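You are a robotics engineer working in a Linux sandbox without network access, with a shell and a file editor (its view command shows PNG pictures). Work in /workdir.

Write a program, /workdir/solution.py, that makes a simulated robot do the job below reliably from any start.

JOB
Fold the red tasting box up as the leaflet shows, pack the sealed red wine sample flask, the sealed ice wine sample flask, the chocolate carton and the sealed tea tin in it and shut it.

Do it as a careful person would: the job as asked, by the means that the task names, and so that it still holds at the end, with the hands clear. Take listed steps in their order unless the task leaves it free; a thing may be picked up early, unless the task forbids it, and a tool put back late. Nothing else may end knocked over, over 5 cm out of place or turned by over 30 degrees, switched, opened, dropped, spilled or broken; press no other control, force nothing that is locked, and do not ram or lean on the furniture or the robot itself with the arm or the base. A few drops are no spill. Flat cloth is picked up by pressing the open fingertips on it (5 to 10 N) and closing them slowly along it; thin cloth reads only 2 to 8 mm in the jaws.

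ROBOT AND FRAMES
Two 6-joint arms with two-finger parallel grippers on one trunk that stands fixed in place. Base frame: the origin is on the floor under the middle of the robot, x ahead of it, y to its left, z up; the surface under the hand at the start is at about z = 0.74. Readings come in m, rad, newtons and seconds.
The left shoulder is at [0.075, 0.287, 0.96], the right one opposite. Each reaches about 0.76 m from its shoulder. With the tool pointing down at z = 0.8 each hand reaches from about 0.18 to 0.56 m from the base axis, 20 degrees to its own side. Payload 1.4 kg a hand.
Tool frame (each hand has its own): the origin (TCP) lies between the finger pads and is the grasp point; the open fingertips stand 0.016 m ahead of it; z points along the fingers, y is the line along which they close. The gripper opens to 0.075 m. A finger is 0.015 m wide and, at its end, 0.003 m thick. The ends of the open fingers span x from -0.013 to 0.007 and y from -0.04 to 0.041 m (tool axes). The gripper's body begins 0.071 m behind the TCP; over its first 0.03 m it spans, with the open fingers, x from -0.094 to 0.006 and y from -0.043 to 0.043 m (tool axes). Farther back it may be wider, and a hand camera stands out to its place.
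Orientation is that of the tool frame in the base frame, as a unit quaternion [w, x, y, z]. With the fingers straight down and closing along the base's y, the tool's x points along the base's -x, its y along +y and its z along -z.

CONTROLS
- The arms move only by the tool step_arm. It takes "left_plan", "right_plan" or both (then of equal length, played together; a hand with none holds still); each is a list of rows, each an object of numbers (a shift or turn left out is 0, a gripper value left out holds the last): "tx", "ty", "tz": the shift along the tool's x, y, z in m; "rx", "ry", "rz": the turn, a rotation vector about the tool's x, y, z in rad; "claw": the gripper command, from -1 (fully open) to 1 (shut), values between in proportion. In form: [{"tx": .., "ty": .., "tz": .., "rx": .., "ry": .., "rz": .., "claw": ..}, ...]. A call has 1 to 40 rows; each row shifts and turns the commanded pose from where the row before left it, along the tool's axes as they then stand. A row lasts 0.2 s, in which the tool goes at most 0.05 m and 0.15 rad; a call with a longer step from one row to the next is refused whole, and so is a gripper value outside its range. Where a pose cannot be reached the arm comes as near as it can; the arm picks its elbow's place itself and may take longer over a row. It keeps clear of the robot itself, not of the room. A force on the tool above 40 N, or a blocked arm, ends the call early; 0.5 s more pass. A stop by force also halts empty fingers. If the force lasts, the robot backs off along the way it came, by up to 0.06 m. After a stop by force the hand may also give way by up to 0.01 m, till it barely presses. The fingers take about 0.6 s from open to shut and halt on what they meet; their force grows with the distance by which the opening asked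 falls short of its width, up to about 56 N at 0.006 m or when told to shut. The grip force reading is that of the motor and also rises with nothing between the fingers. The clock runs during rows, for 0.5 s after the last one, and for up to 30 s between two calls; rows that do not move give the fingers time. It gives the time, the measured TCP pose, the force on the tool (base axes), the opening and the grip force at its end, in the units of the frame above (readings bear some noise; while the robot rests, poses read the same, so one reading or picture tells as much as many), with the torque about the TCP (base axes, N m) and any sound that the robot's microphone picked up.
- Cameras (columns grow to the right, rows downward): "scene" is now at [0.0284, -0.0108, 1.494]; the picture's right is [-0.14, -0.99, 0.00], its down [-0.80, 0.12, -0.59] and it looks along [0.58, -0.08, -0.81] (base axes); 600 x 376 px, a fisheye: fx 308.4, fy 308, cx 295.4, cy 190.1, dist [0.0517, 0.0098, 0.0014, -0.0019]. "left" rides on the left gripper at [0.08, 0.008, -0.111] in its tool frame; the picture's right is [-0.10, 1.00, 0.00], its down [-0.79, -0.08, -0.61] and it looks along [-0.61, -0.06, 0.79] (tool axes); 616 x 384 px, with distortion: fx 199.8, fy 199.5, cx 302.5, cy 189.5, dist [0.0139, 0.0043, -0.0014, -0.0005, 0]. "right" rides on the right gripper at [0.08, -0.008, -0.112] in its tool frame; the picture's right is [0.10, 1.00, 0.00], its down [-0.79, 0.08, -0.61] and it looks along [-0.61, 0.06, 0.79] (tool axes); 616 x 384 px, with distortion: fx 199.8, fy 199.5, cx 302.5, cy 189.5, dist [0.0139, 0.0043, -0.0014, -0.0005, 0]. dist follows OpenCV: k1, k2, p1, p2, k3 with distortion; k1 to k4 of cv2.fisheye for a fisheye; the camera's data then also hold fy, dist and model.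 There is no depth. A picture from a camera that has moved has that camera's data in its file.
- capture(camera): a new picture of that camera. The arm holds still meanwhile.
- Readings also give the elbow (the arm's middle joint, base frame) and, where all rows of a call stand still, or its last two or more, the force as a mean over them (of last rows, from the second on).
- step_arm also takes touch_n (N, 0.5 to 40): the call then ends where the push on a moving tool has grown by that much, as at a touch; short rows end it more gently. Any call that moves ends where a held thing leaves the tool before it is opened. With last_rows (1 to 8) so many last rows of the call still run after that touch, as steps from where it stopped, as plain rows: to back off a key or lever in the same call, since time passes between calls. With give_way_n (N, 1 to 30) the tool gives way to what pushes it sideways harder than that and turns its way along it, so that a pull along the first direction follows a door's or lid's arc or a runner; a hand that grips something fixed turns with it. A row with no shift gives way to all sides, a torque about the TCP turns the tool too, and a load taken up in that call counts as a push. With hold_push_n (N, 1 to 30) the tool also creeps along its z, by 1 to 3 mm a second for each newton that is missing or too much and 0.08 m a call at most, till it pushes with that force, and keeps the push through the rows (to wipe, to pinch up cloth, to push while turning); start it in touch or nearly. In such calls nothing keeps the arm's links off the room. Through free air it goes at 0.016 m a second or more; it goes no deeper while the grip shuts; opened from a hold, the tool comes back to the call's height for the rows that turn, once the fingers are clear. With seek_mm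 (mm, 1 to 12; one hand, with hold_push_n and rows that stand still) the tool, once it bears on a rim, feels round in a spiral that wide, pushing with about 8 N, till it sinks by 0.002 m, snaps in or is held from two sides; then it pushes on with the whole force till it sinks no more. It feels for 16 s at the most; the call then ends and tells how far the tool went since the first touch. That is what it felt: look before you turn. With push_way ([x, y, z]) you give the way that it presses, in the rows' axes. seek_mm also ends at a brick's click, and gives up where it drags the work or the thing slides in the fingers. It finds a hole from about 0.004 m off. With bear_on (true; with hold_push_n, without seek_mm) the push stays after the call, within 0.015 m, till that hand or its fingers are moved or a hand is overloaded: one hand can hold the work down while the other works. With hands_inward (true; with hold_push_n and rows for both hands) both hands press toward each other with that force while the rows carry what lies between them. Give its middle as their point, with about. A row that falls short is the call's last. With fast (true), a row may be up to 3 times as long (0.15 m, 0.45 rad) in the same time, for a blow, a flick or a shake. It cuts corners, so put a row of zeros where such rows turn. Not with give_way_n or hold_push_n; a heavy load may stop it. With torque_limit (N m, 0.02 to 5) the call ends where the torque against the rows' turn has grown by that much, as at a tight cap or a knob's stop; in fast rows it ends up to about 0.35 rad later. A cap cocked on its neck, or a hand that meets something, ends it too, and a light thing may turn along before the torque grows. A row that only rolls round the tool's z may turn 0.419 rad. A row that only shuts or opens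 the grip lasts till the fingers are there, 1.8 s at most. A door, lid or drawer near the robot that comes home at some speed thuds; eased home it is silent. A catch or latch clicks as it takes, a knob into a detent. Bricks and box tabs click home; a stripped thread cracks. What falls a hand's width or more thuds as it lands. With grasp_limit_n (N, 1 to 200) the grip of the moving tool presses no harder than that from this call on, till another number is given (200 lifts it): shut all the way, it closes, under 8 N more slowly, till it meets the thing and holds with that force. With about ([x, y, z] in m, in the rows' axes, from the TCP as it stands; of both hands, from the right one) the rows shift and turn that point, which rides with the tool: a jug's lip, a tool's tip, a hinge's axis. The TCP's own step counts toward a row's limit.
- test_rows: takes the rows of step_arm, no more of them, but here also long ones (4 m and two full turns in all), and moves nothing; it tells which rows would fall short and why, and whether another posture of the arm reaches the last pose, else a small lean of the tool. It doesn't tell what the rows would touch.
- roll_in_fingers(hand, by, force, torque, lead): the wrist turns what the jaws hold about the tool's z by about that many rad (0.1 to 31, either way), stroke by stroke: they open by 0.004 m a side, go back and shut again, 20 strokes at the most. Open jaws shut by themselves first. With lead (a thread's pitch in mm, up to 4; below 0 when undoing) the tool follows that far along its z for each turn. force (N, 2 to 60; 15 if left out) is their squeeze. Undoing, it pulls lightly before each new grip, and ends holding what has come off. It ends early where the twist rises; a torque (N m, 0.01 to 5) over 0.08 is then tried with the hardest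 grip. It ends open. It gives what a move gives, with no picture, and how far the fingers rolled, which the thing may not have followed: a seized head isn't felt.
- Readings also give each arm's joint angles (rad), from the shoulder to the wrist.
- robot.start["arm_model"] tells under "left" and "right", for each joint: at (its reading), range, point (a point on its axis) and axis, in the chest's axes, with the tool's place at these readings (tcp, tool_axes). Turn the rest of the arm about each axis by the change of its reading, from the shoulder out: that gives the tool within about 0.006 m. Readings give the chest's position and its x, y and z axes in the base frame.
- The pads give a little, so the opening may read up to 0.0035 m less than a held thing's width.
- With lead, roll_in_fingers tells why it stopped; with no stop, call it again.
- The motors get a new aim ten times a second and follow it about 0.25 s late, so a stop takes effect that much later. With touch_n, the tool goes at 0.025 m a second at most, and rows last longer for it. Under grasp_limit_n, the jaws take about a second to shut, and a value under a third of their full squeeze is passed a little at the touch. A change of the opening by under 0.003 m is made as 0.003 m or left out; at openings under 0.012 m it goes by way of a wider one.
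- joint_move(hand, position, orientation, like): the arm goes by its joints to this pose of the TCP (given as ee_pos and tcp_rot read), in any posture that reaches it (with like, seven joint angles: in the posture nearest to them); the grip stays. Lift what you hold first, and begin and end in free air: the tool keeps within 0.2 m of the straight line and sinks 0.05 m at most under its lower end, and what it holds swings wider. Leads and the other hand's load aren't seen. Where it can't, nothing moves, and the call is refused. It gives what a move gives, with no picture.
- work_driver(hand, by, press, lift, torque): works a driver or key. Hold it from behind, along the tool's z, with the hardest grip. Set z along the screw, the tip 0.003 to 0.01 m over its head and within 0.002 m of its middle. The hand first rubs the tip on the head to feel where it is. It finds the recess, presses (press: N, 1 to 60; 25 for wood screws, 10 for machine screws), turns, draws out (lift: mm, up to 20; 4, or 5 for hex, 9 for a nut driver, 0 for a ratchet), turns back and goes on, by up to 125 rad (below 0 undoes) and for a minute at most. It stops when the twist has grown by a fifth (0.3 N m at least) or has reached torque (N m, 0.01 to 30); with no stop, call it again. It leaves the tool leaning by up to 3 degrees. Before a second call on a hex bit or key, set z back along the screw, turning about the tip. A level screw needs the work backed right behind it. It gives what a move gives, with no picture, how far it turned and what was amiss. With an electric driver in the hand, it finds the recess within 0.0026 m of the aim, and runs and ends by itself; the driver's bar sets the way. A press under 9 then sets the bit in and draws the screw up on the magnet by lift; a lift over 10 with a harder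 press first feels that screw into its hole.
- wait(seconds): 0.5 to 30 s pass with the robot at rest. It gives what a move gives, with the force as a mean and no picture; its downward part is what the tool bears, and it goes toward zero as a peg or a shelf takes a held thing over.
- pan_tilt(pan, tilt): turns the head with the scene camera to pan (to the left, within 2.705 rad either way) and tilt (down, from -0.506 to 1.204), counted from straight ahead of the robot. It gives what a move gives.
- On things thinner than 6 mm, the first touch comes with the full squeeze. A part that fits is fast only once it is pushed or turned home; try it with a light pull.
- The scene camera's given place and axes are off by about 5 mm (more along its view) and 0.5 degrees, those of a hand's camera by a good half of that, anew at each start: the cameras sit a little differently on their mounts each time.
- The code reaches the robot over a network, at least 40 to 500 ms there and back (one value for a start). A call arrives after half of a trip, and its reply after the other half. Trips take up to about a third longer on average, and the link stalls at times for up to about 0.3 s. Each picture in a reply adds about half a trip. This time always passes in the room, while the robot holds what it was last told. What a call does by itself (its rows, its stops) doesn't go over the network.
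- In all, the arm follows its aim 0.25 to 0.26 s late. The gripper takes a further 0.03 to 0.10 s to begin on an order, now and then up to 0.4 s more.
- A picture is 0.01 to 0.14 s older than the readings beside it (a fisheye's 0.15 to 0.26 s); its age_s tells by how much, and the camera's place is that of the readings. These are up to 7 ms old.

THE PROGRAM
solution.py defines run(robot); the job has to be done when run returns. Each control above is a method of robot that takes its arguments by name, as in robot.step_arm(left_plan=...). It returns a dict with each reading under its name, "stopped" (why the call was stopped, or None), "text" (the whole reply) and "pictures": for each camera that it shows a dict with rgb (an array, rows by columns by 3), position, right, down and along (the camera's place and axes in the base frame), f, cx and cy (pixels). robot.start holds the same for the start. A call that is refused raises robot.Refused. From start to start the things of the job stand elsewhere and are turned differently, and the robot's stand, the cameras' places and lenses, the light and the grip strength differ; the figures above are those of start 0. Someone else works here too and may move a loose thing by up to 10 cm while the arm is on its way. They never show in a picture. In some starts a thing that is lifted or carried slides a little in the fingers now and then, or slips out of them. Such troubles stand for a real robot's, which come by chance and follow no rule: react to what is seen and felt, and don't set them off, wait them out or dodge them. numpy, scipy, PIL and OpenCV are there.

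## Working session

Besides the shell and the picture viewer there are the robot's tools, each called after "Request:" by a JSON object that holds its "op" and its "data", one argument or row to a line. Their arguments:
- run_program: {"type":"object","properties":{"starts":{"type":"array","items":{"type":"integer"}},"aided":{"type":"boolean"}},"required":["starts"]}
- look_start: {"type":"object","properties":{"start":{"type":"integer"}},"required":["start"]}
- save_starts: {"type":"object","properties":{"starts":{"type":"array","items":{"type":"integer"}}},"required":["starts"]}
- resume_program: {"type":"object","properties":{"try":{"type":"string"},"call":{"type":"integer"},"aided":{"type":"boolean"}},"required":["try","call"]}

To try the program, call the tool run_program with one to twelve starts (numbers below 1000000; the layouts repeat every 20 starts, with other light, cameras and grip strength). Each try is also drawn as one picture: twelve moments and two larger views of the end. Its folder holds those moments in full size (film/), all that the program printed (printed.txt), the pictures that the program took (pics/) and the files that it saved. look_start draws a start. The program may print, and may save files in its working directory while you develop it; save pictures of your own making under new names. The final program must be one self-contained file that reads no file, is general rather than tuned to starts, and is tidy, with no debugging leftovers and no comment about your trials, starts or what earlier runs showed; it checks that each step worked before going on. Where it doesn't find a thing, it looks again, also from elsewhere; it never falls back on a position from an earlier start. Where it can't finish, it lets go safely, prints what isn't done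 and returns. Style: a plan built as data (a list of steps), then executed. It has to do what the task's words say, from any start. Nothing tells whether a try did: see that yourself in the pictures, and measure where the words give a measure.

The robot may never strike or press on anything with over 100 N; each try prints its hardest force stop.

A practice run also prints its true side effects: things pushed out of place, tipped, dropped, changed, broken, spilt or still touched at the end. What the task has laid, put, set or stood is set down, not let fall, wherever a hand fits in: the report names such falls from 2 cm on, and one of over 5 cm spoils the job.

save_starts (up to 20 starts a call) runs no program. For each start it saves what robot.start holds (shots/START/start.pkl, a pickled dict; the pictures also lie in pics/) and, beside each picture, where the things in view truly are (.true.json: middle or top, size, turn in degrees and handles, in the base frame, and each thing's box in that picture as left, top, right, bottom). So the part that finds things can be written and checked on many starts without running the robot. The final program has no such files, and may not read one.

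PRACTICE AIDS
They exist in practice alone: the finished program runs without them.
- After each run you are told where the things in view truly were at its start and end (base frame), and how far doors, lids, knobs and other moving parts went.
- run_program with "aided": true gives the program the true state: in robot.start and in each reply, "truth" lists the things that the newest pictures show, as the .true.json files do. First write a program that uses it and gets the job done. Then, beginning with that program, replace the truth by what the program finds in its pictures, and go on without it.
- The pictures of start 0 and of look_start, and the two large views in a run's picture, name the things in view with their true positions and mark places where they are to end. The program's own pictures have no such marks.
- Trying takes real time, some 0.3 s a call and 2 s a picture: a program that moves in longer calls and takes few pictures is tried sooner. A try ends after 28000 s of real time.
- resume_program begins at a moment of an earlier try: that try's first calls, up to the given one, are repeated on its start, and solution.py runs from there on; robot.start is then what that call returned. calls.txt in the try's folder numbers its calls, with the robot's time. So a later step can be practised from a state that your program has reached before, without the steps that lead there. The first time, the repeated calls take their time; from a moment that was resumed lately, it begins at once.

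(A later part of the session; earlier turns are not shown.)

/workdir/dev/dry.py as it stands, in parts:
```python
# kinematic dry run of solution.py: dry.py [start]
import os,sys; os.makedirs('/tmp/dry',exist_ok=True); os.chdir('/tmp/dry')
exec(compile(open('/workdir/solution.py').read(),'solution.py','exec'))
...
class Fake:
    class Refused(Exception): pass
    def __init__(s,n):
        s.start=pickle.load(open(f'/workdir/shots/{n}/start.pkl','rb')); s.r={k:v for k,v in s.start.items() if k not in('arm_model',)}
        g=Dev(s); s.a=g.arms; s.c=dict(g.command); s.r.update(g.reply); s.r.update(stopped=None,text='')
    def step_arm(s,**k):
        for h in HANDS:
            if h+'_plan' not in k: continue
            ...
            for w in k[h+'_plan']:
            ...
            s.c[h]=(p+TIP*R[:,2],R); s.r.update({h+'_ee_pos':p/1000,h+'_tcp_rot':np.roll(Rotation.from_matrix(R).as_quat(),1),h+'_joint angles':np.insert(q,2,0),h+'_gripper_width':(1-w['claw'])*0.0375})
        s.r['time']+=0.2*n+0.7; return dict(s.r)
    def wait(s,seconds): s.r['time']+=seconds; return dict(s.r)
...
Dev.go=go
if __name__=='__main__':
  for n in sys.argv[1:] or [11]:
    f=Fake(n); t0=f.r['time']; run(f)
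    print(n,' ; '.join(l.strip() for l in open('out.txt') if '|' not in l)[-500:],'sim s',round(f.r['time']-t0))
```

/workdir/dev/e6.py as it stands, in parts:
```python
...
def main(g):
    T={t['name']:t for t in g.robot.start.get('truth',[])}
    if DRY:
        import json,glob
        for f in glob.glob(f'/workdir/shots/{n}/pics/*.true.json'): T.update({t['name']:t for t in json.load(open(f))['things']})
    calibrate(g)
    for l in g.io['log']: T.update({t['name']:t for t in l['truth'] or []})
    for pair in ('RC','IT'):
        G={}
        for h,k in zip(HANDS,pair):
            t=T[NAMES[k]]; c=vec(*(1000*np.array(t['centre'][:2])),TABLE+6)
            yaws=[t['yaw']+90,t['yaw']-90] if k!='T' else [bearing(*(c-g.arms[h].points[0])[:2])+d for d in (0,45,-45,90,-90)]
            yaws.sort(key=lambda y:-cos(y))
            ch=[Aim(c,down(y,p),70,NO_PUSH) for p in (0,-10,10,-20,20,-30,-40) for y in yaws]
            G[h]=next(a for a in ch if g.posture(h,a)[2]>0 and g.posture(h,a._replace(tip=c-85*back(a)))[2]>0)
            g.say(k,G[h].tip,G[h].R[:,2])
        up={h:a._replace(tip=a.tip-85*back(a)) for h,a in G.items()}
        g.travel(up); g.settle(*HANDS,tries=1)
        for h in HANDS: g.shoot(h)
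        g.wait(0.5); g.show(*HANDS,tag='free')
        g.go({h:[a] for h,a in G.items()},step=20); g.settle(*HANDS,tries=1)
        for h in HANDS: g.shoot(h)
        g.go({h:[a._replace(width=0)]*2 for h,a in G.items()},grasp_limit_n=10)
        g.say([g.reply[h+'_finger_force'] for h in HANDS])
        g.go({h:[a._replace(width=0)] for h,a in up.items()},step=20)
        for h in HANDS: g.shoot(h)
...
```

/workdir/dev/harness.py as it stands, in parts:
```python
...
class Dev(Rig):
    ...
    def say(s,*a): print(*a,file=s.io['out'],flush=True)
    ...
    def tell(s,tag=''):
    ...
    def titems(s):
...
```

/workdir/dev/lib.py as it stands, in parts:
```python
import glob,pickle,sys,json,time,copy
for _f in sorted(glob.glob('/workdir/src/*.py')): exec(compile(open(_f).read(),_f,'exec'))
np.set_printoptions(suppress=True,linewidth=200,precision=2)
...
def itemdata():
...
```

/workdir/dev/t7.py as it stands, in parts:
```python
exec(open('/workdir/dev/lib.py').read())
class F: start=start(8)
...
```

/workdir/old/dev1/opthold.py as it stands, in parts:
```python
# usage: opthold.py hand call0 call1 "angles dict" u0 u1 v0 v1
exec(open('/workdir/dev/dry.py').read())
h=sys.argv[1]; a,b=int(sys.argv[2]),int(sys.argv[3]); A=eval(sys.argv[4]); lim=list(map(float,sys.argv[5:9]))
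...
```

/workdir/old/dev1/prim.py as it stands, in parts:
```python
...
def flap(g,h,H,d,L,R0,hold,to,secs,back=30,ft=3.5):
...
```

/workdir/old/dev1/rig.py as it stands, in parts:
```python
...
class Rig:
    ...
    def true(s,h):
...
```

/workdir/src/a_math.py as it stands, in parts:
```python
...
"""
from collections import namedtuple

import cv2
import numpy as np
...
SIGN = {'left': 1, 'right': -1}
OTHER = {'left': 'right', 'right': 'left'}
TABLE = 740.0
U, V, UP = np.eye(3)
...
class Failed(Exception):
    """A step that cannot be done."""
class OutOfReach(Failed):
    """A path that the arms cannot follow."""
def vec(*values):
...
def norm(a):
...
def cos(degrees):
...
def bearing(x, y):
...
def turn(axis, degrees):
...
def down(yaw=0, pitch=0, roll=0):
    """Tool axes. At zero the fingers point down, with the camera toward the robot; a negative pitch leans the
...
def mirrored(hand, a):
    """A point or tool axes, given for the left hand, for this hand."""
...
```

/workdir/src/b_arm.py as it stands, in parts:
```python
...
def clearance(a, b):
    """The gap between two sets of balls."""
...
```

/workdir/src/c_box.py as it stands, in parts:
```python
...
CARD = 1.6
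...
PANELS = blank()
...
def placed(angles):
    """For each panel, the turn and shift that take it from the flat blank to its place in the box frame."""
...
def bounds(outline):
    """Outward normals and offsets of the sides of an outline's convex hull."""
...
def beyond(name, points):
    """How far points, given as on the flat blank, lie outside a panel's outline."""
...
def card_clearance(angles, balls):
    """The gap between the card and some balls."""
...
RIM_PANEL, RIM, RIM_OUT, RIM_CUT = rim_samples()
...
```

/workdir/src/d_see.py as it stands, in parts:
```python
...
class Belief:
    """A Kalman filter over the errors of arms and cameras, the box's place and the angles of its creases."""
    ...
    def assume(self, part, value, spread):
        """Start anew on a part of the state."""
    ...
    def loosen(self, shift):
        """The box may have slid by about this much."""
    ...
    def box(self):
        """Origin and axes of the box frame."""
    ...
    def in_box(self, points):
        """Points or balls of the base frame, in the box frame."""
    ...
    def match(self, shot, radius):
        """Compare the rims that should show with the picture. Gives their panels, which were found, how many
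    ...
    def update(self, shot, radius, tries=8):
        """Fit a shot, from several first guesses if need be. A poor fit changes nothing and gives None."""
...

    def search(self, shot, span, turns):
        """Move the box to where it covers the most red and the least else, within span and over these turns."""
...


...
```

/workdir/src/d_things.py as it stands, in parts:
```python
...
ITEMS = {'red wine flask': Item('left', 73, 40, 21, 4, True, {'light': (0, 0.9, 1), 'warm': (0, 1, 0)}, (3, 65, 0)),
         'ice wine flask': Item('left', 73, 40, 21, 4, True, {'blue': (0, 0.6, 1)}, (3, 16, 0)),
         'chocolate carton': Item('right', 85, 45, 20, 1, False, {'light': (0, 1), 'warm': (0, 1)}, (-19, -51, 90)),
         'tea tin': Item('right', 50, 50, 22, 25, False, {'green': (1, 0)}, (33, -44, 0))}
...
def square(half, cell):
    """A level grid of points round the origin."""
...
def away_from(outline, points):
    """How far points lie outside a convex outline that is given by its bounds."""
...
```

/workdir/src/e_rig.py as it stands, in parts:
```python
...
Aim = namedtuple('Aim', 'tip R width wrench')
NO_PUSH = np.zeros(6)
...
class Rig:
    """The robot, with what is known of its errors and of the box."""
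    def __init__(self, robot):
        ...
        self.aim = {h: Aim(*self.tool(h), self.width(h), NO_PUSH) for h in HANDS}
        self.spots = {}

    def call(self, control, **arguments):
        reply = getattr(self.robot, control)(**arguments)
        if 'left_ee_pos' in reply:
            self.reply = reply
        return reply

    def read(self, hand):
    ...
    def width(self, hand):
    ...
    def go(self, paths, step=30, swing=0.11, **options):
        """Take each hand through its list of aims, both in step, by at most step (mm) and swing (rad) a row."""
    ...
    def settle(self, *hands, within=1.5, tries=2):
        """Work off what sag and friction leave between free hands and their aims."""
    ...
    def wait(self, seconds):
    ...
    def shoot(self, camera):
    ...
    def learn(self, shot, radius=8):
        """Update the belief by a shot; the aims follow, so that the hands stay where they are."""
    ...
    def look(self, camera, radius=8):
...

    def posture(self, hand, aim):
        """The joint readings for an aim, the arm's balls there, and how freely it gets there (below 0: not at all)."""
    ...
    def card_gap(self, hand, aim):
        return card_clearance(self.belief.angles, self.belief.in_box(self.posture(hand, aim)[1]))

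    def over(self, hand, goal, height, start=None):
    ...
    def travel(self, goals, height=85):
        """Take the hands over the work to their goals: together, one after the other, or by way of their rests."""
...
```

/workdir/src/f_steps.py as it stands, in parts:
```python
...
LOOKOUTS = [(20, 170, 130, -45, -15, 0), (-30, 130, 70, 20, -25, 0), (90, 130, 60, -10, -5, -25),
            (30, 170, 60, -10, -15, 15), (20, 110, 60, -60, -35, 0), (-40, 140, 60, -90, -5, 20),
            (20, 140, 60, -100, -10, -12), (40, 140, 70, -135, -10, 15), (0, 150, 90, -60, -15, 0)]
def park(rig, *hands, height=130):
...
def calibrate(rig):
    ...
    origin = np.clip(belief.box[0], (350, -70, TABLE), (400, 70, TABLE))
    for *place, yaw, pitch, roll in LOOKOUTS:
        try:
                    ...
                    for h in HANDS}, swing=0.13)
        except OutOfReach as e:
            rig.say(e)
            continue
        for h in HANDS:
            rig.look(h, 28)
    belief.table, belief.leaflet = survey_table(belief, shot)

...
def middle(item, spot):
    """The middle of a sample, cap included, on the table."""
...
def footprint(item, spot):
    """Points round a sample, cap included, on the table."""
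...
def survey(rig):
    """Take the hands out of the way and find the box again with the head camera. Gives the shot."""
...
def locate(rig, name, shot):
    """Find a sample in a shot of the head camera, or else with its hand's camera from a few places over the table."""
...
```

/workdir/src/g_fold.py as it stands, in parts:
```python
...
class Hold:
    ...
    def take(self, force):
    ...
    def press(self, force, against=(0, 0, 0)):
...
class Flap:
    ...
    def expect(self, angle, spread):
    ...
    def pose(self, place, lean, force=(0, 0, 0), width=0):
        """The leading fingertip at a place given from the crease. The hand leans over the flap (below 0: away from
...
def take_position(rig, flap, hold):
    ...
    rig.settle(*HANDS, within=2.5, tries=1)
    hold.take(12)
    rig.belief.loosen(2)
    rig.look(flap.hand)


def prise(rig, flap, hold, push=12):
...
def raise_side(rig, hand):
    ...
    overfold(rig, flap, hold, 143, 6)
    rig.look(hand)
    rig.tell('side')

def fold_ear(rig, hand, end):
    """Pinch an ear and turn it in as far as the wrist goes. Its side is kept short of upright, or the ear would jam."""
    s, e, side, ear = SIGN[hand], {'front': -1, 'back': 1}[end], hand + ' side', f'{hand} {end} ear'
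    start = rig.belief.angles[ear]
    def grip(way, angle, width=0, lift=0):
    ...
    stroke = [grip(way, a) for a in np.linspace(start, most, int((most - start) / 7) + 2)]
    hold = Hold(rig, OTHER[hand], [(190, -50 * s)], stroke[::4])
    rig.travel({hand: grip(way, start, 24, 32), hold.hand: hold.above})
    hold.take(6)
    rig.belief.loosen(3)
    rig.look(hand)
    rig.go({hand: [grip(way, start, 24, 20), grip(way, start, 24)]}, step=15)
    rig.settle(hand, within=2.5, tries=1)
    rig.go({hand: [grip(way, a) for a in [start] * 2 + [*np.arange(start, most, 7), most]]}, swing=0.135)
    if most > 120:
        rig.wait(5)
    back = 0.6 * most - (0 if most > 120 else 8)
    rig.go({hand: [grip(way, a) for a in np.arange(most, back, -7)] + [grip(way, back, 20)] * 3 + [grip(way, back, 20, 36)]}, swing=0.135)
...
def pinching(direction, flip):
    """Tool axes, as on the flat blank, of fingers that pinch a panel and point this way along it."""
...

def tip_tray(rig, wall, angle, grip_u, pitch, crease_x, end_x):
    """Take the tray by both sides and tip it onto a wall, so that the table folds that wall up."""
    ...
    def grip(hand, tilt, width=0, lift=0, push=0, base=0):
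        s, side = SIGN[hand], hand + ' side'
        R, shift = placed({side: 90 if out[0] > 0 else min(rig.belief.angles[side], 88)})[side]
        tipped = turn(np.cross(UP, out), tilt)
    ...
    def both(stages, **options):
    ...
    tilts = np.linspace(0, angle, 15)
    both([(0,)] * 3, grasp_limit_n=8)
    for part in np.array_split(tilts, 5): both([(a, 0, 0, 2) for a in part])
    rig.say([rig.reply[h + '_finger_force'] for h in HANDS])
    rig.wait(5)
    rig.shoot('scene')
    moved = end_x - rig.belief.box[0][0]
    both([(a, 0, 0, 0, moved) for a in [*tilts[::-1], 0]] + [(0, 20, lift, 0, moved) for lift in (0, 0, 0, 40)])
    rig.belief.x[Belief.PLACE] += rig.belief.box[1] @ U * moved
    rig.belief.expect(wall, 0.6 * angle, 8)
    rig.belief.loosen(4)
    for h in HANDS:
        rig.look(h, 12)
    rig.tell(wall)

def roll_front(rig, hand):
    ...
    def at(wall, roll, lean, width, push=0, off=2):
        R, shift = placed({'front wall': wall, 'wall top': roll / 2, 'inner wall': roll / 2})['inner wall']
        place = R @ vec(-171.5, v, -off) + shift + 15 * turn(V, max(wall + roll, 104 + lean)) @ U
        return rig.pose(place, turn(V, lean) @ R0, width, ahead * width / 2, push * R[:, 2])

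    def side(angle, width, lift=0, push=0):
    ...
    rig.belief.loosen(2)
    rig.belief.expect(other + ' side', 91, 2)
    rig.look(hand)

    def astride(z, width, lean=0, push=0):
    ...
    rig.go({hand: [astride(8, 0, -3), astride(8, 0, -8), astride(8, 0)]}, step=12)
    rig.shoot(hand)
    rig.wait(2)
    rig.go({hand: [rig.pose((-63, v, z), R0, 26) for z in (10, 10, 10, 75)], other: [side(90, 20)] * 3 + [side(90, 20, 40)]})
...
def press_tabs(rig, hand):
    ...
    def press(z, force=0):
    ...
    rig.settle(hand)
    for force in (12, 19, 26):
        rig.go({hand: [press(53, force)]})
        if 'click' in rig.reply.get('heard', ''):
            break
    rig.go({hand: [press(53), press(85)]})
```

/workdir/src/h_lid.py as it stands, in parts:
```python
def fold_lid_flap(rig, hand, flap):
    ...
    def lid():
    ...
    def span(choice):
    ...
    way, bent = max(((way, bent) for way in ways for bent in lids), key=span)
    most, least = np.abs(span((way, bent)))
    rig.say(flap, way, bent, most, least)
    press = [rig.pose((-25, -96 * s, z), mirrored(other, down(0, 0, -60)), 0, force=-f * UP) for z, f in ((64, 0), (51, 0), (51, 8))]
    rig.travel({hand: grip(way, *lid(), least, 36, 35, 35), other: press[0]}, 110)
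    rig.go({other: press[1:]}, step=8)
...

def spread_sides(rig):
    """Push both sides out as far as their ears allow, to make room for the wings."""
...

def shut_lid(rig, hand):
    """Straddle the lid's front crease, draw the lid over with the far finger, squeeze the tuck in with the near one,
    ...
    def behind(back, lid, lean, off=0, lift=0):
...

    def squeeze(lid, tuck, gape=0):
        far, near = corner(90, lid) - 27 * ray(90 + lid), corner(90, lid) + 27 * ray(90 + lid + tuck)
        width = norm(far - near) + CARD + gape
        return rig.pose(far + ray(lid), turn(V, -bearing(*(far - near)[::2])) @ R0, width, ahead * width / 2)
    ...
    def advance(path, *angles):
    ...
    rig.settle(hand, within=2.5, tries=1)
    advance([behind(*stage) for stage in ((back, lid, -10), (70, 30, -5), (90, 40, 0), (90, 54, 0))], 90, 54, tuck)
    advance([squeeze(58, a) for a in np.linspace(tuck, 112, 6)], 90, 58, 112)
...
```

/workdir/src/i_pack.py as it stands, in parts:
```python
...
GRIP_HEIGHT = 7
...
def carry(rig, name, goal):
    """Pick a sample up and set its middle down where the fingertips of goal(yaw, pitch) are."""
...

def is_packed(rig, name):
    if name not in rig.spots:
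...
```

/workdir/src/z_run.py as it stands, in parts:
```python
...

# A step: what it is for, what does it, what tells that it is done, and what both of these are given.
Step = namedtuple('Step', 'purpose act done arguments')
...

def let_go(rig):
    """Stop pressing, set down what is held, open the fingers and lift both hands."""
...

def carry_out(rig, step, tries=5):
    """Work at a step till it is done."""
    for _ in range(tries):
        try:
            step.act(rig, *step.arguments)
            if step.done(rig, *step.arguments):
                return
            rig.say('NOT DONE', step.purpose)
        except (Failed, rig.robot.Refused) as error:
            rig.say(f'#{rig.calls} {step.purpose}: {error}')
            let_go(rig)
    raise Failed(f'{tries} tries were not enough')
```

```bash
cd /workdir
python3 - <<'EOF'
import re
def edit(f,*pairs):
    s=open(f).read()
    for a,b in pairs:
        assert a in s,(f,a)
        s=s.replace(a,b)
    open(f,'w').write(s)

edit('src/d_see.py',("    def search(self, shot, span, turns):",'''    def evidence(self, shots, angles):
        """How many more rim points the shots bear out than not, were the creases at these angles."""
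        x, self.x = self.x, self.x.copy()
        self.x[self.ANGLES] = list({**self.angles, **angles}.values())
        found = np.concatenate([self.match(shot, 3)[1] for shot in shots])
        self.x = x
        return 2 * found.sum() - len(found)

    def search(self, shot, span, turns):'''))

edit('src/e_rig.py',('''    def posture(self, hand, aim):''','''    def check(self, hand, shift=3):
        """Take a fresh look at the box, which may have slid, with this hand's camera or else another."""
        self.belief.loosen(shift)
        if not any(self.look(camera, 10) for camera in (hand, OTHER[hand], 'scene')):
            raise Failed('the box is not where it was')

    def holds(self, hand):
        return self.width(hand) - self.aim[hand].width > 30

    def posture(self, hand, aim):'''),
('''        return card_clearance(self.belief.angles, self.belief.in_box(self.posture(hand, aim)[1]))
''','''        """The gap between the card and a hand there, with the sample that it may hold."""
        load = [np.r_[aim.tip + turn(UP, angle) @ U * 35, 9] for angle in range(0, 360, 45) if self.holds(hand)]
        return card_clearance(self.belief.angles, self.belief.in_box([*self.posture(hand, aim)[1], *load]))
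'''),
("        self.spots = {}\n","        self.spots, self.course, self.clicks = {}, [], 0\n"))

s=open('src/f_steps.py').read()
s=s.replace("""        except OutOfReach as e:
            rig.say(e)
            continue
        for h in HANDS:
            rig.look(h, 28)
""","""        except OutOfReach:
            continue
        for h in HANDS:
            fits[h] += bool(rig.look(h, 28))
    if min(fits.values()) < 5:
        raise Failed("the hands' cameras do not make out the flat box")
""").replace("    for *place, yaw, pitch, roll in LOOKOUTS:","    fits = dict.fromkeys(HANDS, 0)\n    for *place, yaw, pitch, roll in LOOKOUTS:")
s+='''def measure(rig, *creases):
    """Look with all cameras, and find the angles of these creases whatever they were thought to be."""
    belief, shots = rig.belief, [rig.shoot(camera) for camera in ('scene', *HANDS)]
    belief.loosen(4)
    if not any([rig.learn(shot, 10) for shot in shots]):
        raise Failed('the box does not look as it should')
    for crease in creases:
        best = max(range(0, 111, 5), key=lambda angle: belief.evidence(shots, {crease: angle}))
        rig.say('measure', crease, round(belief.angles[crease]), best, belief.evidence(shots, {crease: best}) - belief.evidence(shots, {}))  # dev
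        if abs(best - belief.angles[crease]) > 5 and belief.evidence(shots, {crease: best}) > belief.evidence(shots, {}) + 8:
            belief.expect(crease, best, 3)
            for shot in shots:
                rig.learn(shot, 5)


# ---------------------------------------------------------------- making room

# Where the box is best folded (x, y, yaw), and what it and the fingers then take up of the table, in the box frame.
BENCH = vec(375, 0, 0)
ELBOW_ROOM = bounds(np.array([(u, s * v) for u, v in ((-190, 165), (-20, 185), (50, 185), (220, 158), (292, 105))
                              for s in (1, -1)]))


def relative(place, points):
    """Points of the base frame in the frame of a box at this place."""
    return (points - vec(*place[:2], TABLE)) @ turn(UP, place[2])


def sweep_gaps(course, points):
    """The gaps between some points and the flat blank, all along a course."""
    places = np.vstack([np.linspace(a, b, 6) for a, b in zip(course, course[1:])])
    return np.array([min(beyond(name, relative(place, points)).min() for name in PANELS) for place in places])


def choose_bench(rig):
    """Choose where to fold the box and by what course to slide it there, clear of the leaflet and the flasks."""
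    belief, shot = rig.belief, survey(rig)
    for name in ITEMS:
        locate(rig, name, shot)
    flasks = np.vstack([footprint(item, rig.spots[name]) for name, item in ITEMS.items() if item.flask])

    def leaflet_gap(place):
        return away_from(belief.leaflet, RIM[::3] @ turn(UP, place[2]).T + place).min()

    def cost(place):
        crowding = max(0, 12 - leaflet_gap(place)) + max(0, -away_from(ELBOW_ROOM, relative(place, flasks)).min())
        return norm((place - BENCH) / [25, 70, 7]) ** 2 + crowding

    start = belief.x[Belief.PLACE].copy()
    bench = min(BENCH + np.mgrid[-40:21:5, -120:41:5, -9:10:3].reshape(3, -1).T, key=cost)

    def course(detour):
        return [start, (start + bench) / 2 + detour, bench]

    def ease(detour):
        return (np.minimum(sweep_gaps(course(detour), flasks), 6).sum() + 5 * min(leaflet_gap(course(detour)[1]), 10)
                - norm(detour) / 10)

    rig.course = course(max(np.mgrid[-30:31:15, -60:1:15, 0:1].reshape(3, -1).T, key=ease))
    rig.say('course', *np.round(rig.course), 'cost', round(cost(bench), 1), 'gaps', sweep_gaps(rig.course, flasks).round()[[0, 2, 5, 8, 11]], round(leaflet_gap(bench)))  # dev


def room_beside(rig, points):
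    """How far points lie from where the blank will slide and be folded."""
    return min(sweep_gaps(rig.course, points).min() - 10, away_from(ELBOW_ROOM, relative(rig.course[-1], points)).min())


def is_at(rig, place):
    return (np.abs(rig.belief.x[Belief.PLACE] - place) < [9, 7, 3]).all()


def slide(rig, course, touch, push):
    """Slide the box through some places with two fingertips, the left one touching it here and pushing so."""
    touch, push, start = vec(*touch), vec(*push), rig.belief.x[Belief.PLACE].copy()
    free = touch - 12 * push / norm(push)

    def hands(way, place, point, force=(0, 0, 0)):
        R = turn(UP, place[2])
        return {h: Aim(vec(*place[:2], TABLE) + R @ mirrored(h, point), mirrored(h, down(*way)), 0,
                       np.r_[R @ mirrored(h, force), 0, 0, 0]) for h in HANDS}

    def room(way):
        postures = [[rig.posture(*pair) for pair in hands(way, place, free).items()] for place in (start, *course)]
        return min(min(left[2], right[2], clearance(left[1], right[1]), 20) for left, right in postures)

    way = max(((yaw, pitch, 3) for yaw in (0, -20, -40) for pitch in (-10, 0, 10, -20)), key=room)
    rig.travel(hands(way, start, free + 20 * UP))
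    rig.check('left')
    rig.settle(*HANDS, within=2.5, tries=1)
    start, end = rig.belief.x[Belief.PLACE].copy(), course[-1]
    stages = [(start, free), (start, touch), *((place, touch, push) for place in (start, start, *course, end)),
              (end, touch), (end, free), (end, vec(*free[:2], 80))]
    rig.go({h: [hands(way, *stage)[h] for stage in stages] for h in HANDS}, step=10)
    rig.belief.assume(Belief.PLACE, end, 1)
    rig.check('left', 8)
    rig.look('right')
    rig.tell('slid')  # dev


def slide_blank(rig):
    under_way = not is_at(rig, rig.course[0])
    slide(rig, rig.course[1 + under_way:], (0, 85, CARD), (0, 0, -6))


def slide_tray(rig):
    """Bring the tray to where both hands reach its lid. That pushes its sides out, which makes room for the wings."""
    slide(rig, [vec(340, 0, 0)], (-20, 103, 40), (0, 3, 0))


'''
open('src/f_steps.py','w').write(s)

s=open('src/h_lid.py').read()
s=s[:s.index("def spread_sides")]+s[s.index("def shut_lid"):]
a=s.index("    advance([behind(*stage) for stage in ((back")
s=s[:a]+'''    advance([behind(*stage) for stage in ((back, lid, -10), (max(back, 70), max(lid, 30), -5), (90, max(lid, 40), 0),
                                          (90, 54, 0))], 90, 54, tuck)
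    rig.go({hand: [behind(90, 54, -10)]})
    rig.settle(hand, within=2)
    advance([squeeze(58, angle) for angle in np.linspace(tuck, 118, 6)], 90, 62, 112)
    advance([squeeze(66, 116), squeeze(73, 112)], 90, 75, 108)
    advance([behind(90, 76, 0), behind(90, 90, 5), behind(90, 90, 5)._replace(wrench=vec(0, 0, -2, 0, 0, 0))], 90, 90, 90)
    rig.wait(5)
    rig.go({hand: [behind(90, 90, 5, 0, 40)]}, step=10)
    survey(rig)
    rig.tell('shut')  # dev


'''
s=s.replace("def squeeze(lid, tuck, gape=0):","def squeeze(lid, tuck):").replace(" + CARD + gape"," + CARD")
s=s.replace("""    rig.belief.loosen(3)
    rig.look(hand, 12)
    back, lid""","""    rig.check(hand)
    back, lid""")
s=s.replace("""    rig.belief.loosen(3)
    rig.look(hand, 12)
    rig.settle""","""    rig.check(hand)
    rig.settle""")
s=s.replace("    rig.shoot(hand)\n","")
s=s.replace("""    rig.belief.loosen(3)
    rig.look(other, 12)
    rig.look(hand, 12)
    rig.tell(flap)""","""    measure(rig, flap)
    rig.tell(flap)""")
s=s.replace("    rig.wait(5)\n    rig.go({hand: [grip(way, *bent, a)","    rig.wait(8)\n    rig.go({hand: [grip(way, *bent, a)")
s=s.replace("    most, least = np.abs(span((way, bent)))\n","    most, least = np.abs(span((way, bent)))\n    if not most:\n        raise OutOfReach(f'the {hand} hand cannot reach the {flap}')\n")
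open('src/h_lid.py','w').write(s)

edit('src/g_fold.py',
("""    hold.take(12)
    rig.belief.loosen(2)
    rig.look(flap.hand)
""","""    hold.take(12)
    rig.check(flap.hand)
"""),
("""    rig.look(hand)
    rig.tell('side')""","""    measure(rig, hand + ' side')
    rig.tell('side')"""),
("[(190, -50 * s)], stroke[::4])","[(190, -50 * s), (150, -85 * s), (-5, -55 * s)], stroke[::4])"),
("""    hold.take(6)
    rig.belief.loosen(3)
    rig.look(hand)
""","""    hold.take(6)
    rig.check(hand)
"""),
("""    rig.belief.loosen(3)
    rig.look(hand, 12)
    rig.tell(ear)""","""    measure(rig, ear)
    rig.tell(ear)"""),
("placed({side: 90 if out[0] > 0","placed({side: 96 if out[0] > 0"),
("""    rig.belief.loosen(3)
    for h in HANDS:
        rig.look(h)
""","""    rig.check('left')
    rig.look('right')
"""),
("""    both([(0,)] * 3, grasp_limit_n=8)
    for part in np.array_split(tilts, 5): both([(a, 0, 0, 2) for a in part])
""","""    both([(0,)] * 3 + [(a, 0, 0, 2) for a in tilts], grasp_limit_n=12)
"""),
("    rig.shoot('scene')\n",""),
("""    both([(a, 0, 0, 0, moved) for a in [*tilts[::-1], 0]] + [(0, 20, lift, 0, moved) for lift in (0, 0, 0, 40)])
""","""    both([(a, 0, 0, 0, moved) for a in [*tilts[::-1], 0]] + [(0, 20, 0, 0, moved)] * 3)
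    both([(0, 20, 40, 0, moved)], grasp_limit_n=200)
"""),
("""    rig.belief.expect(wall, 0.6 * angle, 8)
    rig.belief.loosen(4)
    for h in HANDS:
        rig.look(h, 12)
""","""    rig.belief.expect(wall, 36, 6)
    measure(rig, wall)
"""),
("    rig.shoot(hand)\n",""),
("""    rig.belief.loosen(2)
    rig.belief.expect(other + ' side', 91, 2)
    rig.look(hand)
""","""    rig.belief.expect(other + ' side', 91, 2)
    rig.check(hand)
"""),
("""        place = R @ vec(-171.5, v, -off) + shift + 15 * turn(V, max(wall + roll, 104 + lean)) @ U
        return rig.pose(place, turn(V, lean) @ R0, width, ahead * width / 2, push * R[:, 2])
""","""        edge = R @ vec(-171.5, v, -off) + shift
        aims = [rig.pose(edge + 15 * turn(V, max(wall + roll, 104 + angle)) @ U, turn(V, angle) @ R0, width,
                         ahead * width / 2, push * R[:, 2]) for angle in range(lean, lean + 31, 3)]
        return next((aim for aim in aims if rig.posture(hand, aim)[2] > 4), aims[0])
"""),
("""    rig.belief.loosen(2)
    rig.look(hand)
    rig.go({hand: [press(60)]})""","""    rig.check(hand)
    rig.go({hand: [press(60)]})"""),
("""    for force in (12, 19, 26):
        rig.go({hand: [press(53, force)]})
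        if 'click' in rig.reply.get('heard', ''):
""","""    for force in (15, 21, 27):
        rig.go({hand: [press(53, force)]})
        if rig.clicks >= 2:
"""))
edit('src/e_rig.py',("""        if 'left_ee_pos' in reply:
            self.reply = reply
""","""        if 'left_ee_pos' in reply:
            self.reply = reply
        self.clicks += (reply.get('heard') or '').count('click')
"""))
edit('src/i_pack.py',("def is_packed(",'''def is_aside(rig, name):
    return name in rig.spots and room_beside(rig, footprint(ITEMS[name], rig.spots[name])) > 0


def set_aside(rig, name):
    """Move a sample to the nearest free place out of the way of the folding."""
    locate(rig, name, survey(rig))
    here, outline = middle(ITEMS[name], rig.spots[name]), footprint(ITEMS[name], rig.spots[name])
    others = np.array([middle(ITEMS[other], spot) for other, spot in rig.spots.items() if other != name])
    places = sorted(np.mgrid[300:501:20, -560:561:20, TABLE:TABLE + 1].reshape(3, -1).T, key=lambda p: norm(p - here))
    place = next((p for p in places if away_from(rig.belief.table, p) < -70 and cdist([p], others).min() > 115
                  and room_beside(rig, outline + p - here) > 25), None)
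    if place is None:
        raise Failed(f'there is no room for the {name}')
    carry(rig, name, lambda yaw, pitch: Aim(place + GRIP_HEIGHT * UP, down(yaw, pitch), ITEMS[name].width + 20, NO_PUSH))


def is_packed('''))
s=open('src/z_run.py').read()
a=s.index('# A step:'); b=s.index('def let_go')
s=s[:a]+'''def folded(crease, least):
    return lambda rig: rig.belief.angles[crease] >= least


def is_shut(rig):
    angles = rig.belief.angles
    return angles['back wall'] > 82 and angles['back wall'] + angles['lid'] > 176


# A step: what it is for, what does it and with which arguments, and what tells that it is done (None: having run).
Step = namedtuple('Step', 'purpose act arguments done')
PLAN = [
    Step('find the flat box', calibrate, (), None),
    Step('choose where to fold it', choose_bench, (), None),
    *(Step(f'set the {name} aside', set_aside, (name,), partial(is_aside, name=name))
      for name, item in ITEMS.items() if not item.flask),
    Step('slide the flat box into place', slide_blank, (), lambda rig: is_at(rig, rig.course[-1])),
    *(Step(f'fold the {h} side up', raise_side, (h,), folded(f'{h} side', 74)) for h in HANDS),
    *(Step(f'fold the {h} {end} ear in', fold_ear, (h, end), folded(f'{h} {end} ear', 74))
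      for h in HANDS for end in ('back', 'front')),
    Step('fold the front wall up', tip_tray, ('front wall', 72, -25, 15, 400), folded('front wall', 28)),
    Step('roll the inner wall over the ears', roll_front, ('left',), folded('inner wall', 80)),
    Step('press the tabs home', press_tabs, ('left',), lambda rig: rig.clicks >= 2),
    Step('fold the back wall up', tip_tray, ('back wall', 85, 25, -46, 250), folded('back wall', 26)),
    *(Step(f'pack the {name}', pack, (name,), partial(is_packed, name=name)) for name in ITEMS),
    Step('bring the tray to the middle', slide_tray, (), None),
    *(Step(f'fold the {h} wing in', fold_lid_flap, (h, f'{h} wing'), folded(f'{h} wing', 77)) for h in HANDS),
    Step('fold the tuck in', fold_lid_flap, ('right', 'tuck'), folded('tuck', 52)),
    Step('spread the sides', slide_tray, (), None),
    Step('shut the lid', shut_lid, ('left',), is_shut)]


'''+s[b:]
a=s.index('def carry_out')
s=s[:a]+'''def carry_out(rig, step, tries=5):
    """Work at a step till it is done. After a mishap, let go and take stock before trying again."""
    mishap = None
    for attempt in range(tries + 1):
        try:
            if mishap:
                let_go(rig)
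                survey(rig)
                mishap = None
            if step.done and step.done(rig):
                return
            if attempt < tries:
                rig.say(f'== #{rig.calls} {step.purpose} {attempt or ""}')  # dev
                step.act(rig, *step.arguments)
                if not step.done:
                    return
        except (Failed, rig.robot.Refused) as error:
            mishap = error
            rig.say(f'#{rig.calls} MISHAP {error}')  # dev
    raise Failed(mishap or f'{tries} tries did not do it')


'''
open('src/z_run.py','w').write(s)
edit('src/a_math.py',("from collections import namedtuple\n","from collections import namedtuple\nfrom functools import partial\n"))
edit('src/g_fold.py',("pitch, crease_x, end_x):","pitch, crease_x):"),("    moved = end_x - rig.belief.box[0][0]","    moved = (345 if out[0] > 0 else rig.course[-1][0]) - rig.belief.box[0][0]"))
import glob
for f in glob.glob('src/*.py'):
    L=[l if not re.match(r'\s*rig\.(say|tell)\(',l) or l.endswith('# dev') else l+'  # dev' for l in open(f).read().split('\n')]
    open(f,'w').write('\n'.join(L))
EOF
cat > dev/e9.py <<'EOF'
def main(g):
    for i in range(getattr(g,'step',0),len(PLAN)):
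        g.step=i
        if PLAN[i].purpose.startswith(STOP): break
        carry_out(g,PLAN[i],TRIES)
        if PLAN[i].act in (pack,shut_lid): g.titems()
    g.tell('END')
STOP='xx'; TRIES=4
EOF
python3 - <<'EOF'
s=open('/workdir/dev/dry.py').read()
s=s.replace("if __name__=='__main__':",'''import json,glob
NM={'red wine flask':'sealed red wine sample flask','ice wine flask':'sealed ice wine sample flask','chocolate carton':'chocolate carton','tea tin':'sealed tea tin'}
WORLD={}
def fake_cal(g):
    T={}
    for f in glob.glob(f'/workdir/shots/{n}/pics/*.true.json'): T.update({t['name']:t for t in json.load(open(f))['things']})
    b=g.belief; t=T['red tasting box']; b.x[60:63]=1000*t['centre'][0],1000*t['centre'][1],(t['yaw']+270)%360-180
    try: b.table,b.leaflet=pickle.load(open('/workdir/dev/tables.pkl','rb'))[int(n)%20]
    except Exception: b.table,b.leaflet=bounds(vec(700,-300,0)+square(600,600).reshape(-1,3)),bounds(vec(1000,0,0)+square(250,250).reshape(-1,3))
    for k,v in NM.items():
        y=T[v]['yaw']+90; WORLD[k]=vec(*(1000*np.array(T[v]['centre'])-11.5*ITEMS[k].flask*turn(UP,y)@U)[:2],y)
    park(g)
PLAN[0]=PLAN[0]._replace(act=fake_cal)
def sight(g,name,shot,near,span,lift=0):
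    if lift or span==24: WORLD[name]=vec(*near[:2],bearing(*np.cross(g.aim[ITEMS[name].hand].R[:,1],UP)[:2]))
    g.spots[name]=WORLD.setdefault(name,g.spots.get(name)); return True
def measure(g,*c): pass
Dev.learn=lambda s,*a,**k:True
_pt=press_tabs
def press_tabs(g,h): _pt(g,h); g.clicks=2
PLAN[:]=[p._replace(act=press_tabs) if p.act is _pt else p for p in PLAN]
if __name__=='__main__':''')
s=s.replace("os.makedirs('/tmp/dry',exist_ok=True); os.chdir('/tmp/dry')","D='/tmp/dry/'+(sys.argv+['x'])[1]; os.makedirs(D,exist_ok=True); os.chdir(D)")
s=s.replace("if '|' not in l)[-500:]","if any(k in l for k in ('MISHAP','File','course')))[-420:]")
open('/workdir/dev/dry.py','w').write(s)
exec(open('/workdir/dev/lib.py').read())
pickle.dump({n%20:(b.table,b.leaflet) for n,b,*_ in itemdata()},open('/workdir/dev/tables.pkl','wb'))
EOF
nproc; python3 dev/mk.py e9; time (OMP_NUM_THREADS=1 python3 dev/dry.py 8)
```

```text
2
8 ps [84. 85. 86. 89. 95.] 92 ; #12 MISHAP the fingers have missed the chocolate carton ; #25 MISHAP the fingers have missed the chocolate carton ; #38 MISHAP the fingers have missed the chocolate carton ; #51 MISHAP the fingers have missed the chocolate carton ; #55 File "solution.py", line 1665, in run / File "solution.py", line 1672, in main / File "solution.py", line 1606, in carry_out Failed: 4 tries did not do it sim s 67
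real	0m6.380s
user	0m6.322s
sys	0m0.056s
```

```bash
cd /workdir; python3 - <<'EOF'
s=open('/workdir/dev/dry.py').read()
s=s.replace("        s.r['time']+=0.2*n+0.7","            s.lim[h]=k.get('grasp_limit_n',s.lim[h])\n            if s.lim[h]==10: s.r[h+'_gripper_width']=max(0.045,s.r[h+'_gripper_width'])\n        s.r['time']+=0.2*n+0.7").replace("    def __init__(s,n):\n","    def __init__(s,n):\n        s.lim=dict(left=200,right=200)\n")
open('/workdir/dev/dry.py','w').write(s)
EOF
cat > dev/dryall.sh <<'EOF'
export OMP_NUM_THREADS=1 OPENBLAS_NUM_THREADS=1
(echo ${@:-$(seq 0 19)}) | tr ' ' '\n' | xargs -P2 -n1 python3 /workdir/dev/dry.py | sed -E 's/File "solution.py", line [0-9]+, in (run|main|carry_out)( \/ )?//g' | sort -n | cut -c1-330
EOF
time sh dev/dryall.sh
```

```text
0 7. 66. 79.] 12 ; #108 MISHAP the left hand cannot reach [-162.   15.   86.] ; #112 MISHAP the left hand cannot reach [-162.   15.   86.] ; #116 MISHAP the left hand cannot reach [-162.   15.   86.] ; #120 MISHAP the left hand cannot reach [-162.   15.   86.] ; #124  Failed: 4 tries did not do it sim s 259
1  [18. 19. 20. 20. 30.] 131 ; #100 MISHAP the left hand cannot reach [-63. 103.  48.] ; #108 MISHAP the left hand cannot reach [-63. 103.  48.] ; #116 MISHAP the left hand cannot reach [-63. 103.  48.] ; #124 MISHAP the left hand cannot reach [-63. 103.  48.] ; #128  Failed: 4 tries did not do it sim s 288
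2 course [442. -83. -11.] [408. -54.  -6.] [375. -25.   0.] cost 0.1 gaps [76. 71. 52. 49. 19.] 92 sim s 465
3 0.] cost 1.8 gaps [ 6. 10. 16. 19. 25.] 102 ; #49 MISHAP the left hand cannot reach [86. 75. 30.] ; #57 MISHAP the left hand cannot reach [86. 75. 30.] ; #65 MISHAP the left hand cannot reach [86. 75. 30.] ; #73 MISHAP the left hand cannot reach [86. 75. 30.] ; #77  Failed: 4 tries did not do it sim s 146
4 course [413.  11. -36.] [394. -10. -18.] [375.   0.   0.] cost 0.0 gaps [ 2. 25. 22. 28. 34.] 106 sim s 457
5 course [437. 126.   7.] [406.  63.   4.] [375.   0.   0.] cost 0.0 gaps [ -8.  21.  65.  95. 137.] 124 sim s 498
6 course [326.   2. -29.] [350.  -2. -14.] [375.  -5.   0.] cost 0.0 gaps [38. 43. 47. 39. 29.] 92 sim s 471
7 course [406.  21. -19.] [390.  10. -10.] [375.   0.   0.] cost 0.0 gaps [49. 56. 73. 82. 91.] 92 sim s 468
8 course [406.  12.  -5.] [390.   6.  -2.] [375.   0.   0.] cost 0.0 gaps [84. 85. 86. 89. 95.] 92 sim s 473
9 course [367. -14. -13.] [371. -47.  -6.] [375. -50.   0.] cost 0.5 gaps [-2. 15. 31. 30. 28.] 44 sim s 459
10 s [21. 28. 39. 37. 28.] 92 ; #100 MISHAP the left hand cannot reach [-80. 103.  45.] ; #108 MISHAP the left hand cannot reach [-80. 103.  45.] ; #116 MISHAP the left hand cannot reach [-80. 103.  45.] ; #124 MISHAP the left hand cannot reach [-80. 103.  45.] ; #128  Failed: 4 tries did not do it sim s 289
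11 course [402.  47.   1.] [388.  24.   0.] [375.   0.   0.] cost 0.0 gaps [33. 44. 59. 69. 84.] 92 sim s 491
12 course [338. -12.   8.] [356.  -6.   4.] [375.   0.   0.] cost 0.0 gaps [45. 41. 35. 34. 33.] 92 sim s 460
13 course [441. -67.  33.] [408. -58.  16.] [375. -50.   0.] cost 0.5 gaps [ 4. 15. 28. 33. 28.] 96 sim s 464
14 course [430. 129. -25.] [432.  50. -12.] [375.   0.   0.] cost 0.0 gaps [ -1.   6.  53.  80. 117.] 138 sim s 492
15 course [419.  36.  30.] [427. -42.  15.] [375.   0.   0.] cost 0.0 gaps [-22.  -4.  29.  32.  33.] 125 sim s 473
16 course [338. -15.  -5.] [356. -10.  -2.] [375.  -5.   0.] cost 0.0 gaps [30. 29. 27. 26. 24.] 92 sim s 461
17 course [275.  65.   6.] [318.  32.   3.] [360.   0.   0.] cost 0.4 gaps [ 39.  54.  74.  87. 108.] 15 ; #18 MISHAP the hands would meet ; #22 MISHAP the hands would meet ; #26 MISHAP the hands would meet ; #30 MISHAP the hands would meet ; #34  Failed: 4 tries did not do it sim s 43
18 course [376. -75.  18.] [376. -60.   9.] [375. -45.   0.] cost 0.4 gaps [31. 39. 45. 41. 32.] 86 sim s 463
19 course [449. -39. -26.] [412. -42. -13.] [375. -45.   0.] cost 0.4 gaps [17. 31. 23. 31. 24.] 92 sim s 461
real	4m32.233s
user	8m56.855s
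sys	0m1.175s
```

```bash
cd /workdir; cat > dev/t7.py <<'EOF'
exec(open('/workdir/dev/lib.py').read())
class F: start=start(8)
g=Rig(F)
def grip(hand,wall,tilt,gu,pitch,cx,angle,w=0,lift=0):
    hinge,out=PANELS[wall].hinge,PANELS[wall].out; slide=cx-g.belief.box[0][0]-hinge[0]
    s,side=SIGN[hand],hand+' side'; R,shift=placed({side:96 if out[0]>0 else 85})[side]; T=turn(np.cross(UP,out),tilt)
    p=hinge+T@(R@vec(gu,s*(137+lift),0)+shift-hinge)
    return g.pose(p+U*slide*(1-cos(tilt))/(1-cos(angle)),T@R@pinching(-s*(90+pitch),-s),w)
for x0,y0,yaw in ((385,-90,0),(385,-90,-8),(385,-70,0),(350,-40,0),(385,0,0)):
    g.belief.x[60:63]=x0,y0,yaw; o=[]
    for pitch in (-40,-46,-52,-58,-64):
        for cx in (230,250):
            bad=next(((t,h[0]) for t in range(0,86,5) for h in HANDS if g.posture(h,grip(h,'back wall',t,25,pitch,cx,85))[2]<0),'ok')
            o.append(f'{pitch}/{cx}:{bad}')
    print(x0,y0,yaw,*o)
print('ears')
for x0,y0 in ((375,0),(355,0),(335,0),(375,-90),(355,-90),(335,-90)):
    g.belief.x[60:63]=x0,y0,0; o=[]
    for hand,s in SIGN.items():
      for end,e in (('back',1),('front',-1)):
        ear=f'{hand} {end} ear'
        def gr(way,a):
            R,sh=placed({hand+' side':84,ear:a})[ear]; return g.pose(R@vec(e*104,s*132,0)+sh,R@turn(U,-90*s)@down(*way),0)
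        def far(way,a):
            m=9
            while a<150:
                q,_,f=g.posture(hand,gr(way,a))
                if f<=0: break
                m=min(m,q[2]); a+=6
            return a-6,round(m,2)
        r=max((far((y,p),0),y,p) for p in (0,-8,8,-16,16) for y in (0,180)); r2=max((far((y,p),int(r[0][0]*0.6-8)),y,p) for p in (0,-8,8,-16,16) for y in (0,180)) if r[0][0]<130 else ''
        o.append(f'{hand[0]}{end[0]} {r} {r2}'.replace('np.float64',''))
    print(x0,y0,*o)
EOF
python3 dev/t7.py
```

```text
385 -90 0 -40/230:(65, 'l') -40/250:(60, 'l') -46/230:(80, 'l') -46/250:(75, 'l') -52/230:ok -52/250:ok -58/230:ok -58/250:ok -64/230:ok -64/250:ok
385 -90 -8 -40/230:(55, 'l') -40/250:(55, 'l') -46/230:(70, 'l') -46/250:(65, 'l') -52/230:(85, 'l') -52/250:(80, 'l') -58/230:ok -58/250:ok -64/230:ok -64/250:ok
385 -70 0 -40/230:(70, 'l') -40/250:(65, 'l') -46/230:ok -46/250:(80, 'l') -52/230:ok -52/250:ok -58/230:ok -58/250:ok -64/230:ok -64/250:ok
350 -40 0 -40/230:(80, 'l') -40/250:(75, 'l') -46/230:ok -46/250:(85, 'l') -52/230:ok -52/250:ok -58/230:ok -58/250:ok -64/230:ok -64/250:ok
385 0 0 -40/230:ok -40/250:(80, 'l') -46/230:ok -46/250:ok -52/230:ok -52/250:ok -58/230:ok -58/250:ok -64/230:ok -64/250:ok
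ears
375 0 lb ((144, (1.3)), 0, -8)  lf ((84, (2.05)), 0, 8) ((144, (2.14)), 180, -16) rb ((144, (1.3)), 0, -8)  rf ((84, (2.05)), 0, 8) ((144, (2.14)), 180, -16)
355 0 lb ((144, (1.43)), 0, -8)  lf ((84, (2.0)), 0, 16) ((144, (2.21)), 180, -16) rb ((144, (1.43)), 0, -8)  rf ((84, (2.0)), 0, 16) ((144, (2.21)), 180, -16)
335 0 lb ((144, (1.76)), 0, -16)  lf ((78, (2.21)), 0, 8) ((80, (2.3)), 0, 8) rb ((144, (1.76)), 0, -16)  rf ((78, (2.21)), 0, 8) ((80, (2.3)), 0, 8)
375 -90 lb ((144, (1.24)), 0, -16)  lf ((72, (1.78)), 0, 8) ((149, (1.85)), 180, -16) rb ((138, (1.23)), 0, 0)  rf ((102, (2.07)), 0, 16) ((149, (2.31)), 180, -16)
355 -90 lb ((144, (1.37)), 0, -16)  lf ((72, (1.73)), 0, 16) ((149, (1.93)), 180, -16) rb ((144, (1.1)), 0, 8)  rf ((102, (2.16)), 0, 16) ((149, (2.39)), 180, -16)
335 -90 lb ((144, (1.48)), 0, -16)  lf ((66, (1.94)), 0, 8) ((67, (2.03)), 0, 8) rb ((144, (1.26)), 0, 8)  rf ((102, (2.25)), 0, 16) ((149, (2.47)), 180, -16)
```

```bash
cd /workdir; grep -h course /tmp/dry/{0,1,3,10,17}/out.txt; cat > dev/t7.py <<'EOF'
exec(open('/workdir/dev/lib.py').read())
class F: start=start(8)
g=Rig(F)
for x0,y0,yaw in ((335,-20,0),(345,-20,0),(345,-20,6),(355,-60,0),(365,0,0),(375,0,0),(385,0,0),(385,-90,0)):
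  g.belief.x[60:63]=x0,y0,yaw; o=[]
  for wall,roll,lean,width,off in [(34,0,-5,0,14),(34,0,-5,0,9),(34,0,-5,0,2),(60,8,-15,0,2),(80,22,-20,20,2),(90,35,-25,44,2),(92,60,-25,44,2),(92,90,-20,44,2),(91,115,-10,40,2)]:
    R0=down(-90,-15); ahead=np.sign(R0[0,1])*V
    R,shift=placed({'front wall':wall,'wall top':roll/2,'inner wall':roll/2})['inner wall']; edge=R@vec(-171.5,15,-off)+shift
    f=[(a,g.posture('left',g.pose(edge+15*turn(V,max(wall+roll,104+a))@U,turn(V,a)@R0,width,ahead*width/2))[2]) for a in range(lean,50,3)]
    o.append(next((f'{a}' for a,v in f if v>4),f'x{max(f,key=lambda t:t[1])[0]}:{max(v for a,v in f):.0f}'))
  print(x0,y0,yaw,*o)
EOF
python3 dev/t7.py
```

```text
course [298. -33.  14.] [322. -46.   7.] [345. -60.   0.] cost 2.2 gaps [15. 32. 57. 66. 79.] 12
course [452. -95. -10.] [414. -95.  -6.] [375. -95.  -3.] cost 2.0 gaps [18. 19. 20. 20. 30.] 131
course [403. -71.   0.] [384. -80.   0.] [365. -90.   0.] cost 1.8 gaps [ 6. 10. 16. 19. 25.] 102
course [ 427. -125.   21.] [ 401. -110.   10.] [375. -95.   0.] cost 1.8 gaps [21. 28. 39. 37. 28.] 92
course [275.  65.   6.] [318.  32.   3.] [360.   0.   0.] cost 0.4 gaps [ 39.  54.  74.  87. 108.] 15
335 -20 0 x40:-13 x25:-12 x22:-7 -15 -20 -25 -25 -20 -10
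345 -20 0 x28:-2 x25:4 19 -15 -20 -25 -25 -20 -10
345 -20 6 x28:-4 x28:1 22 -15 -20 -25 -25 -20 -10
355 -60 0 22 19 16 -15 -20 -25 -25 -20 -10
365 0 0 16 13 10 -15 -20 -25 -25 -20 -10
375 0 0 10 7 4 -15 -20 -25 -25 -20 -10
385 0 0 4 1 -2 -15 -20 -25 -25 -20 -10
385 -90 0 4 1 -2 -15 -20 -25 -25 -20 -10
```

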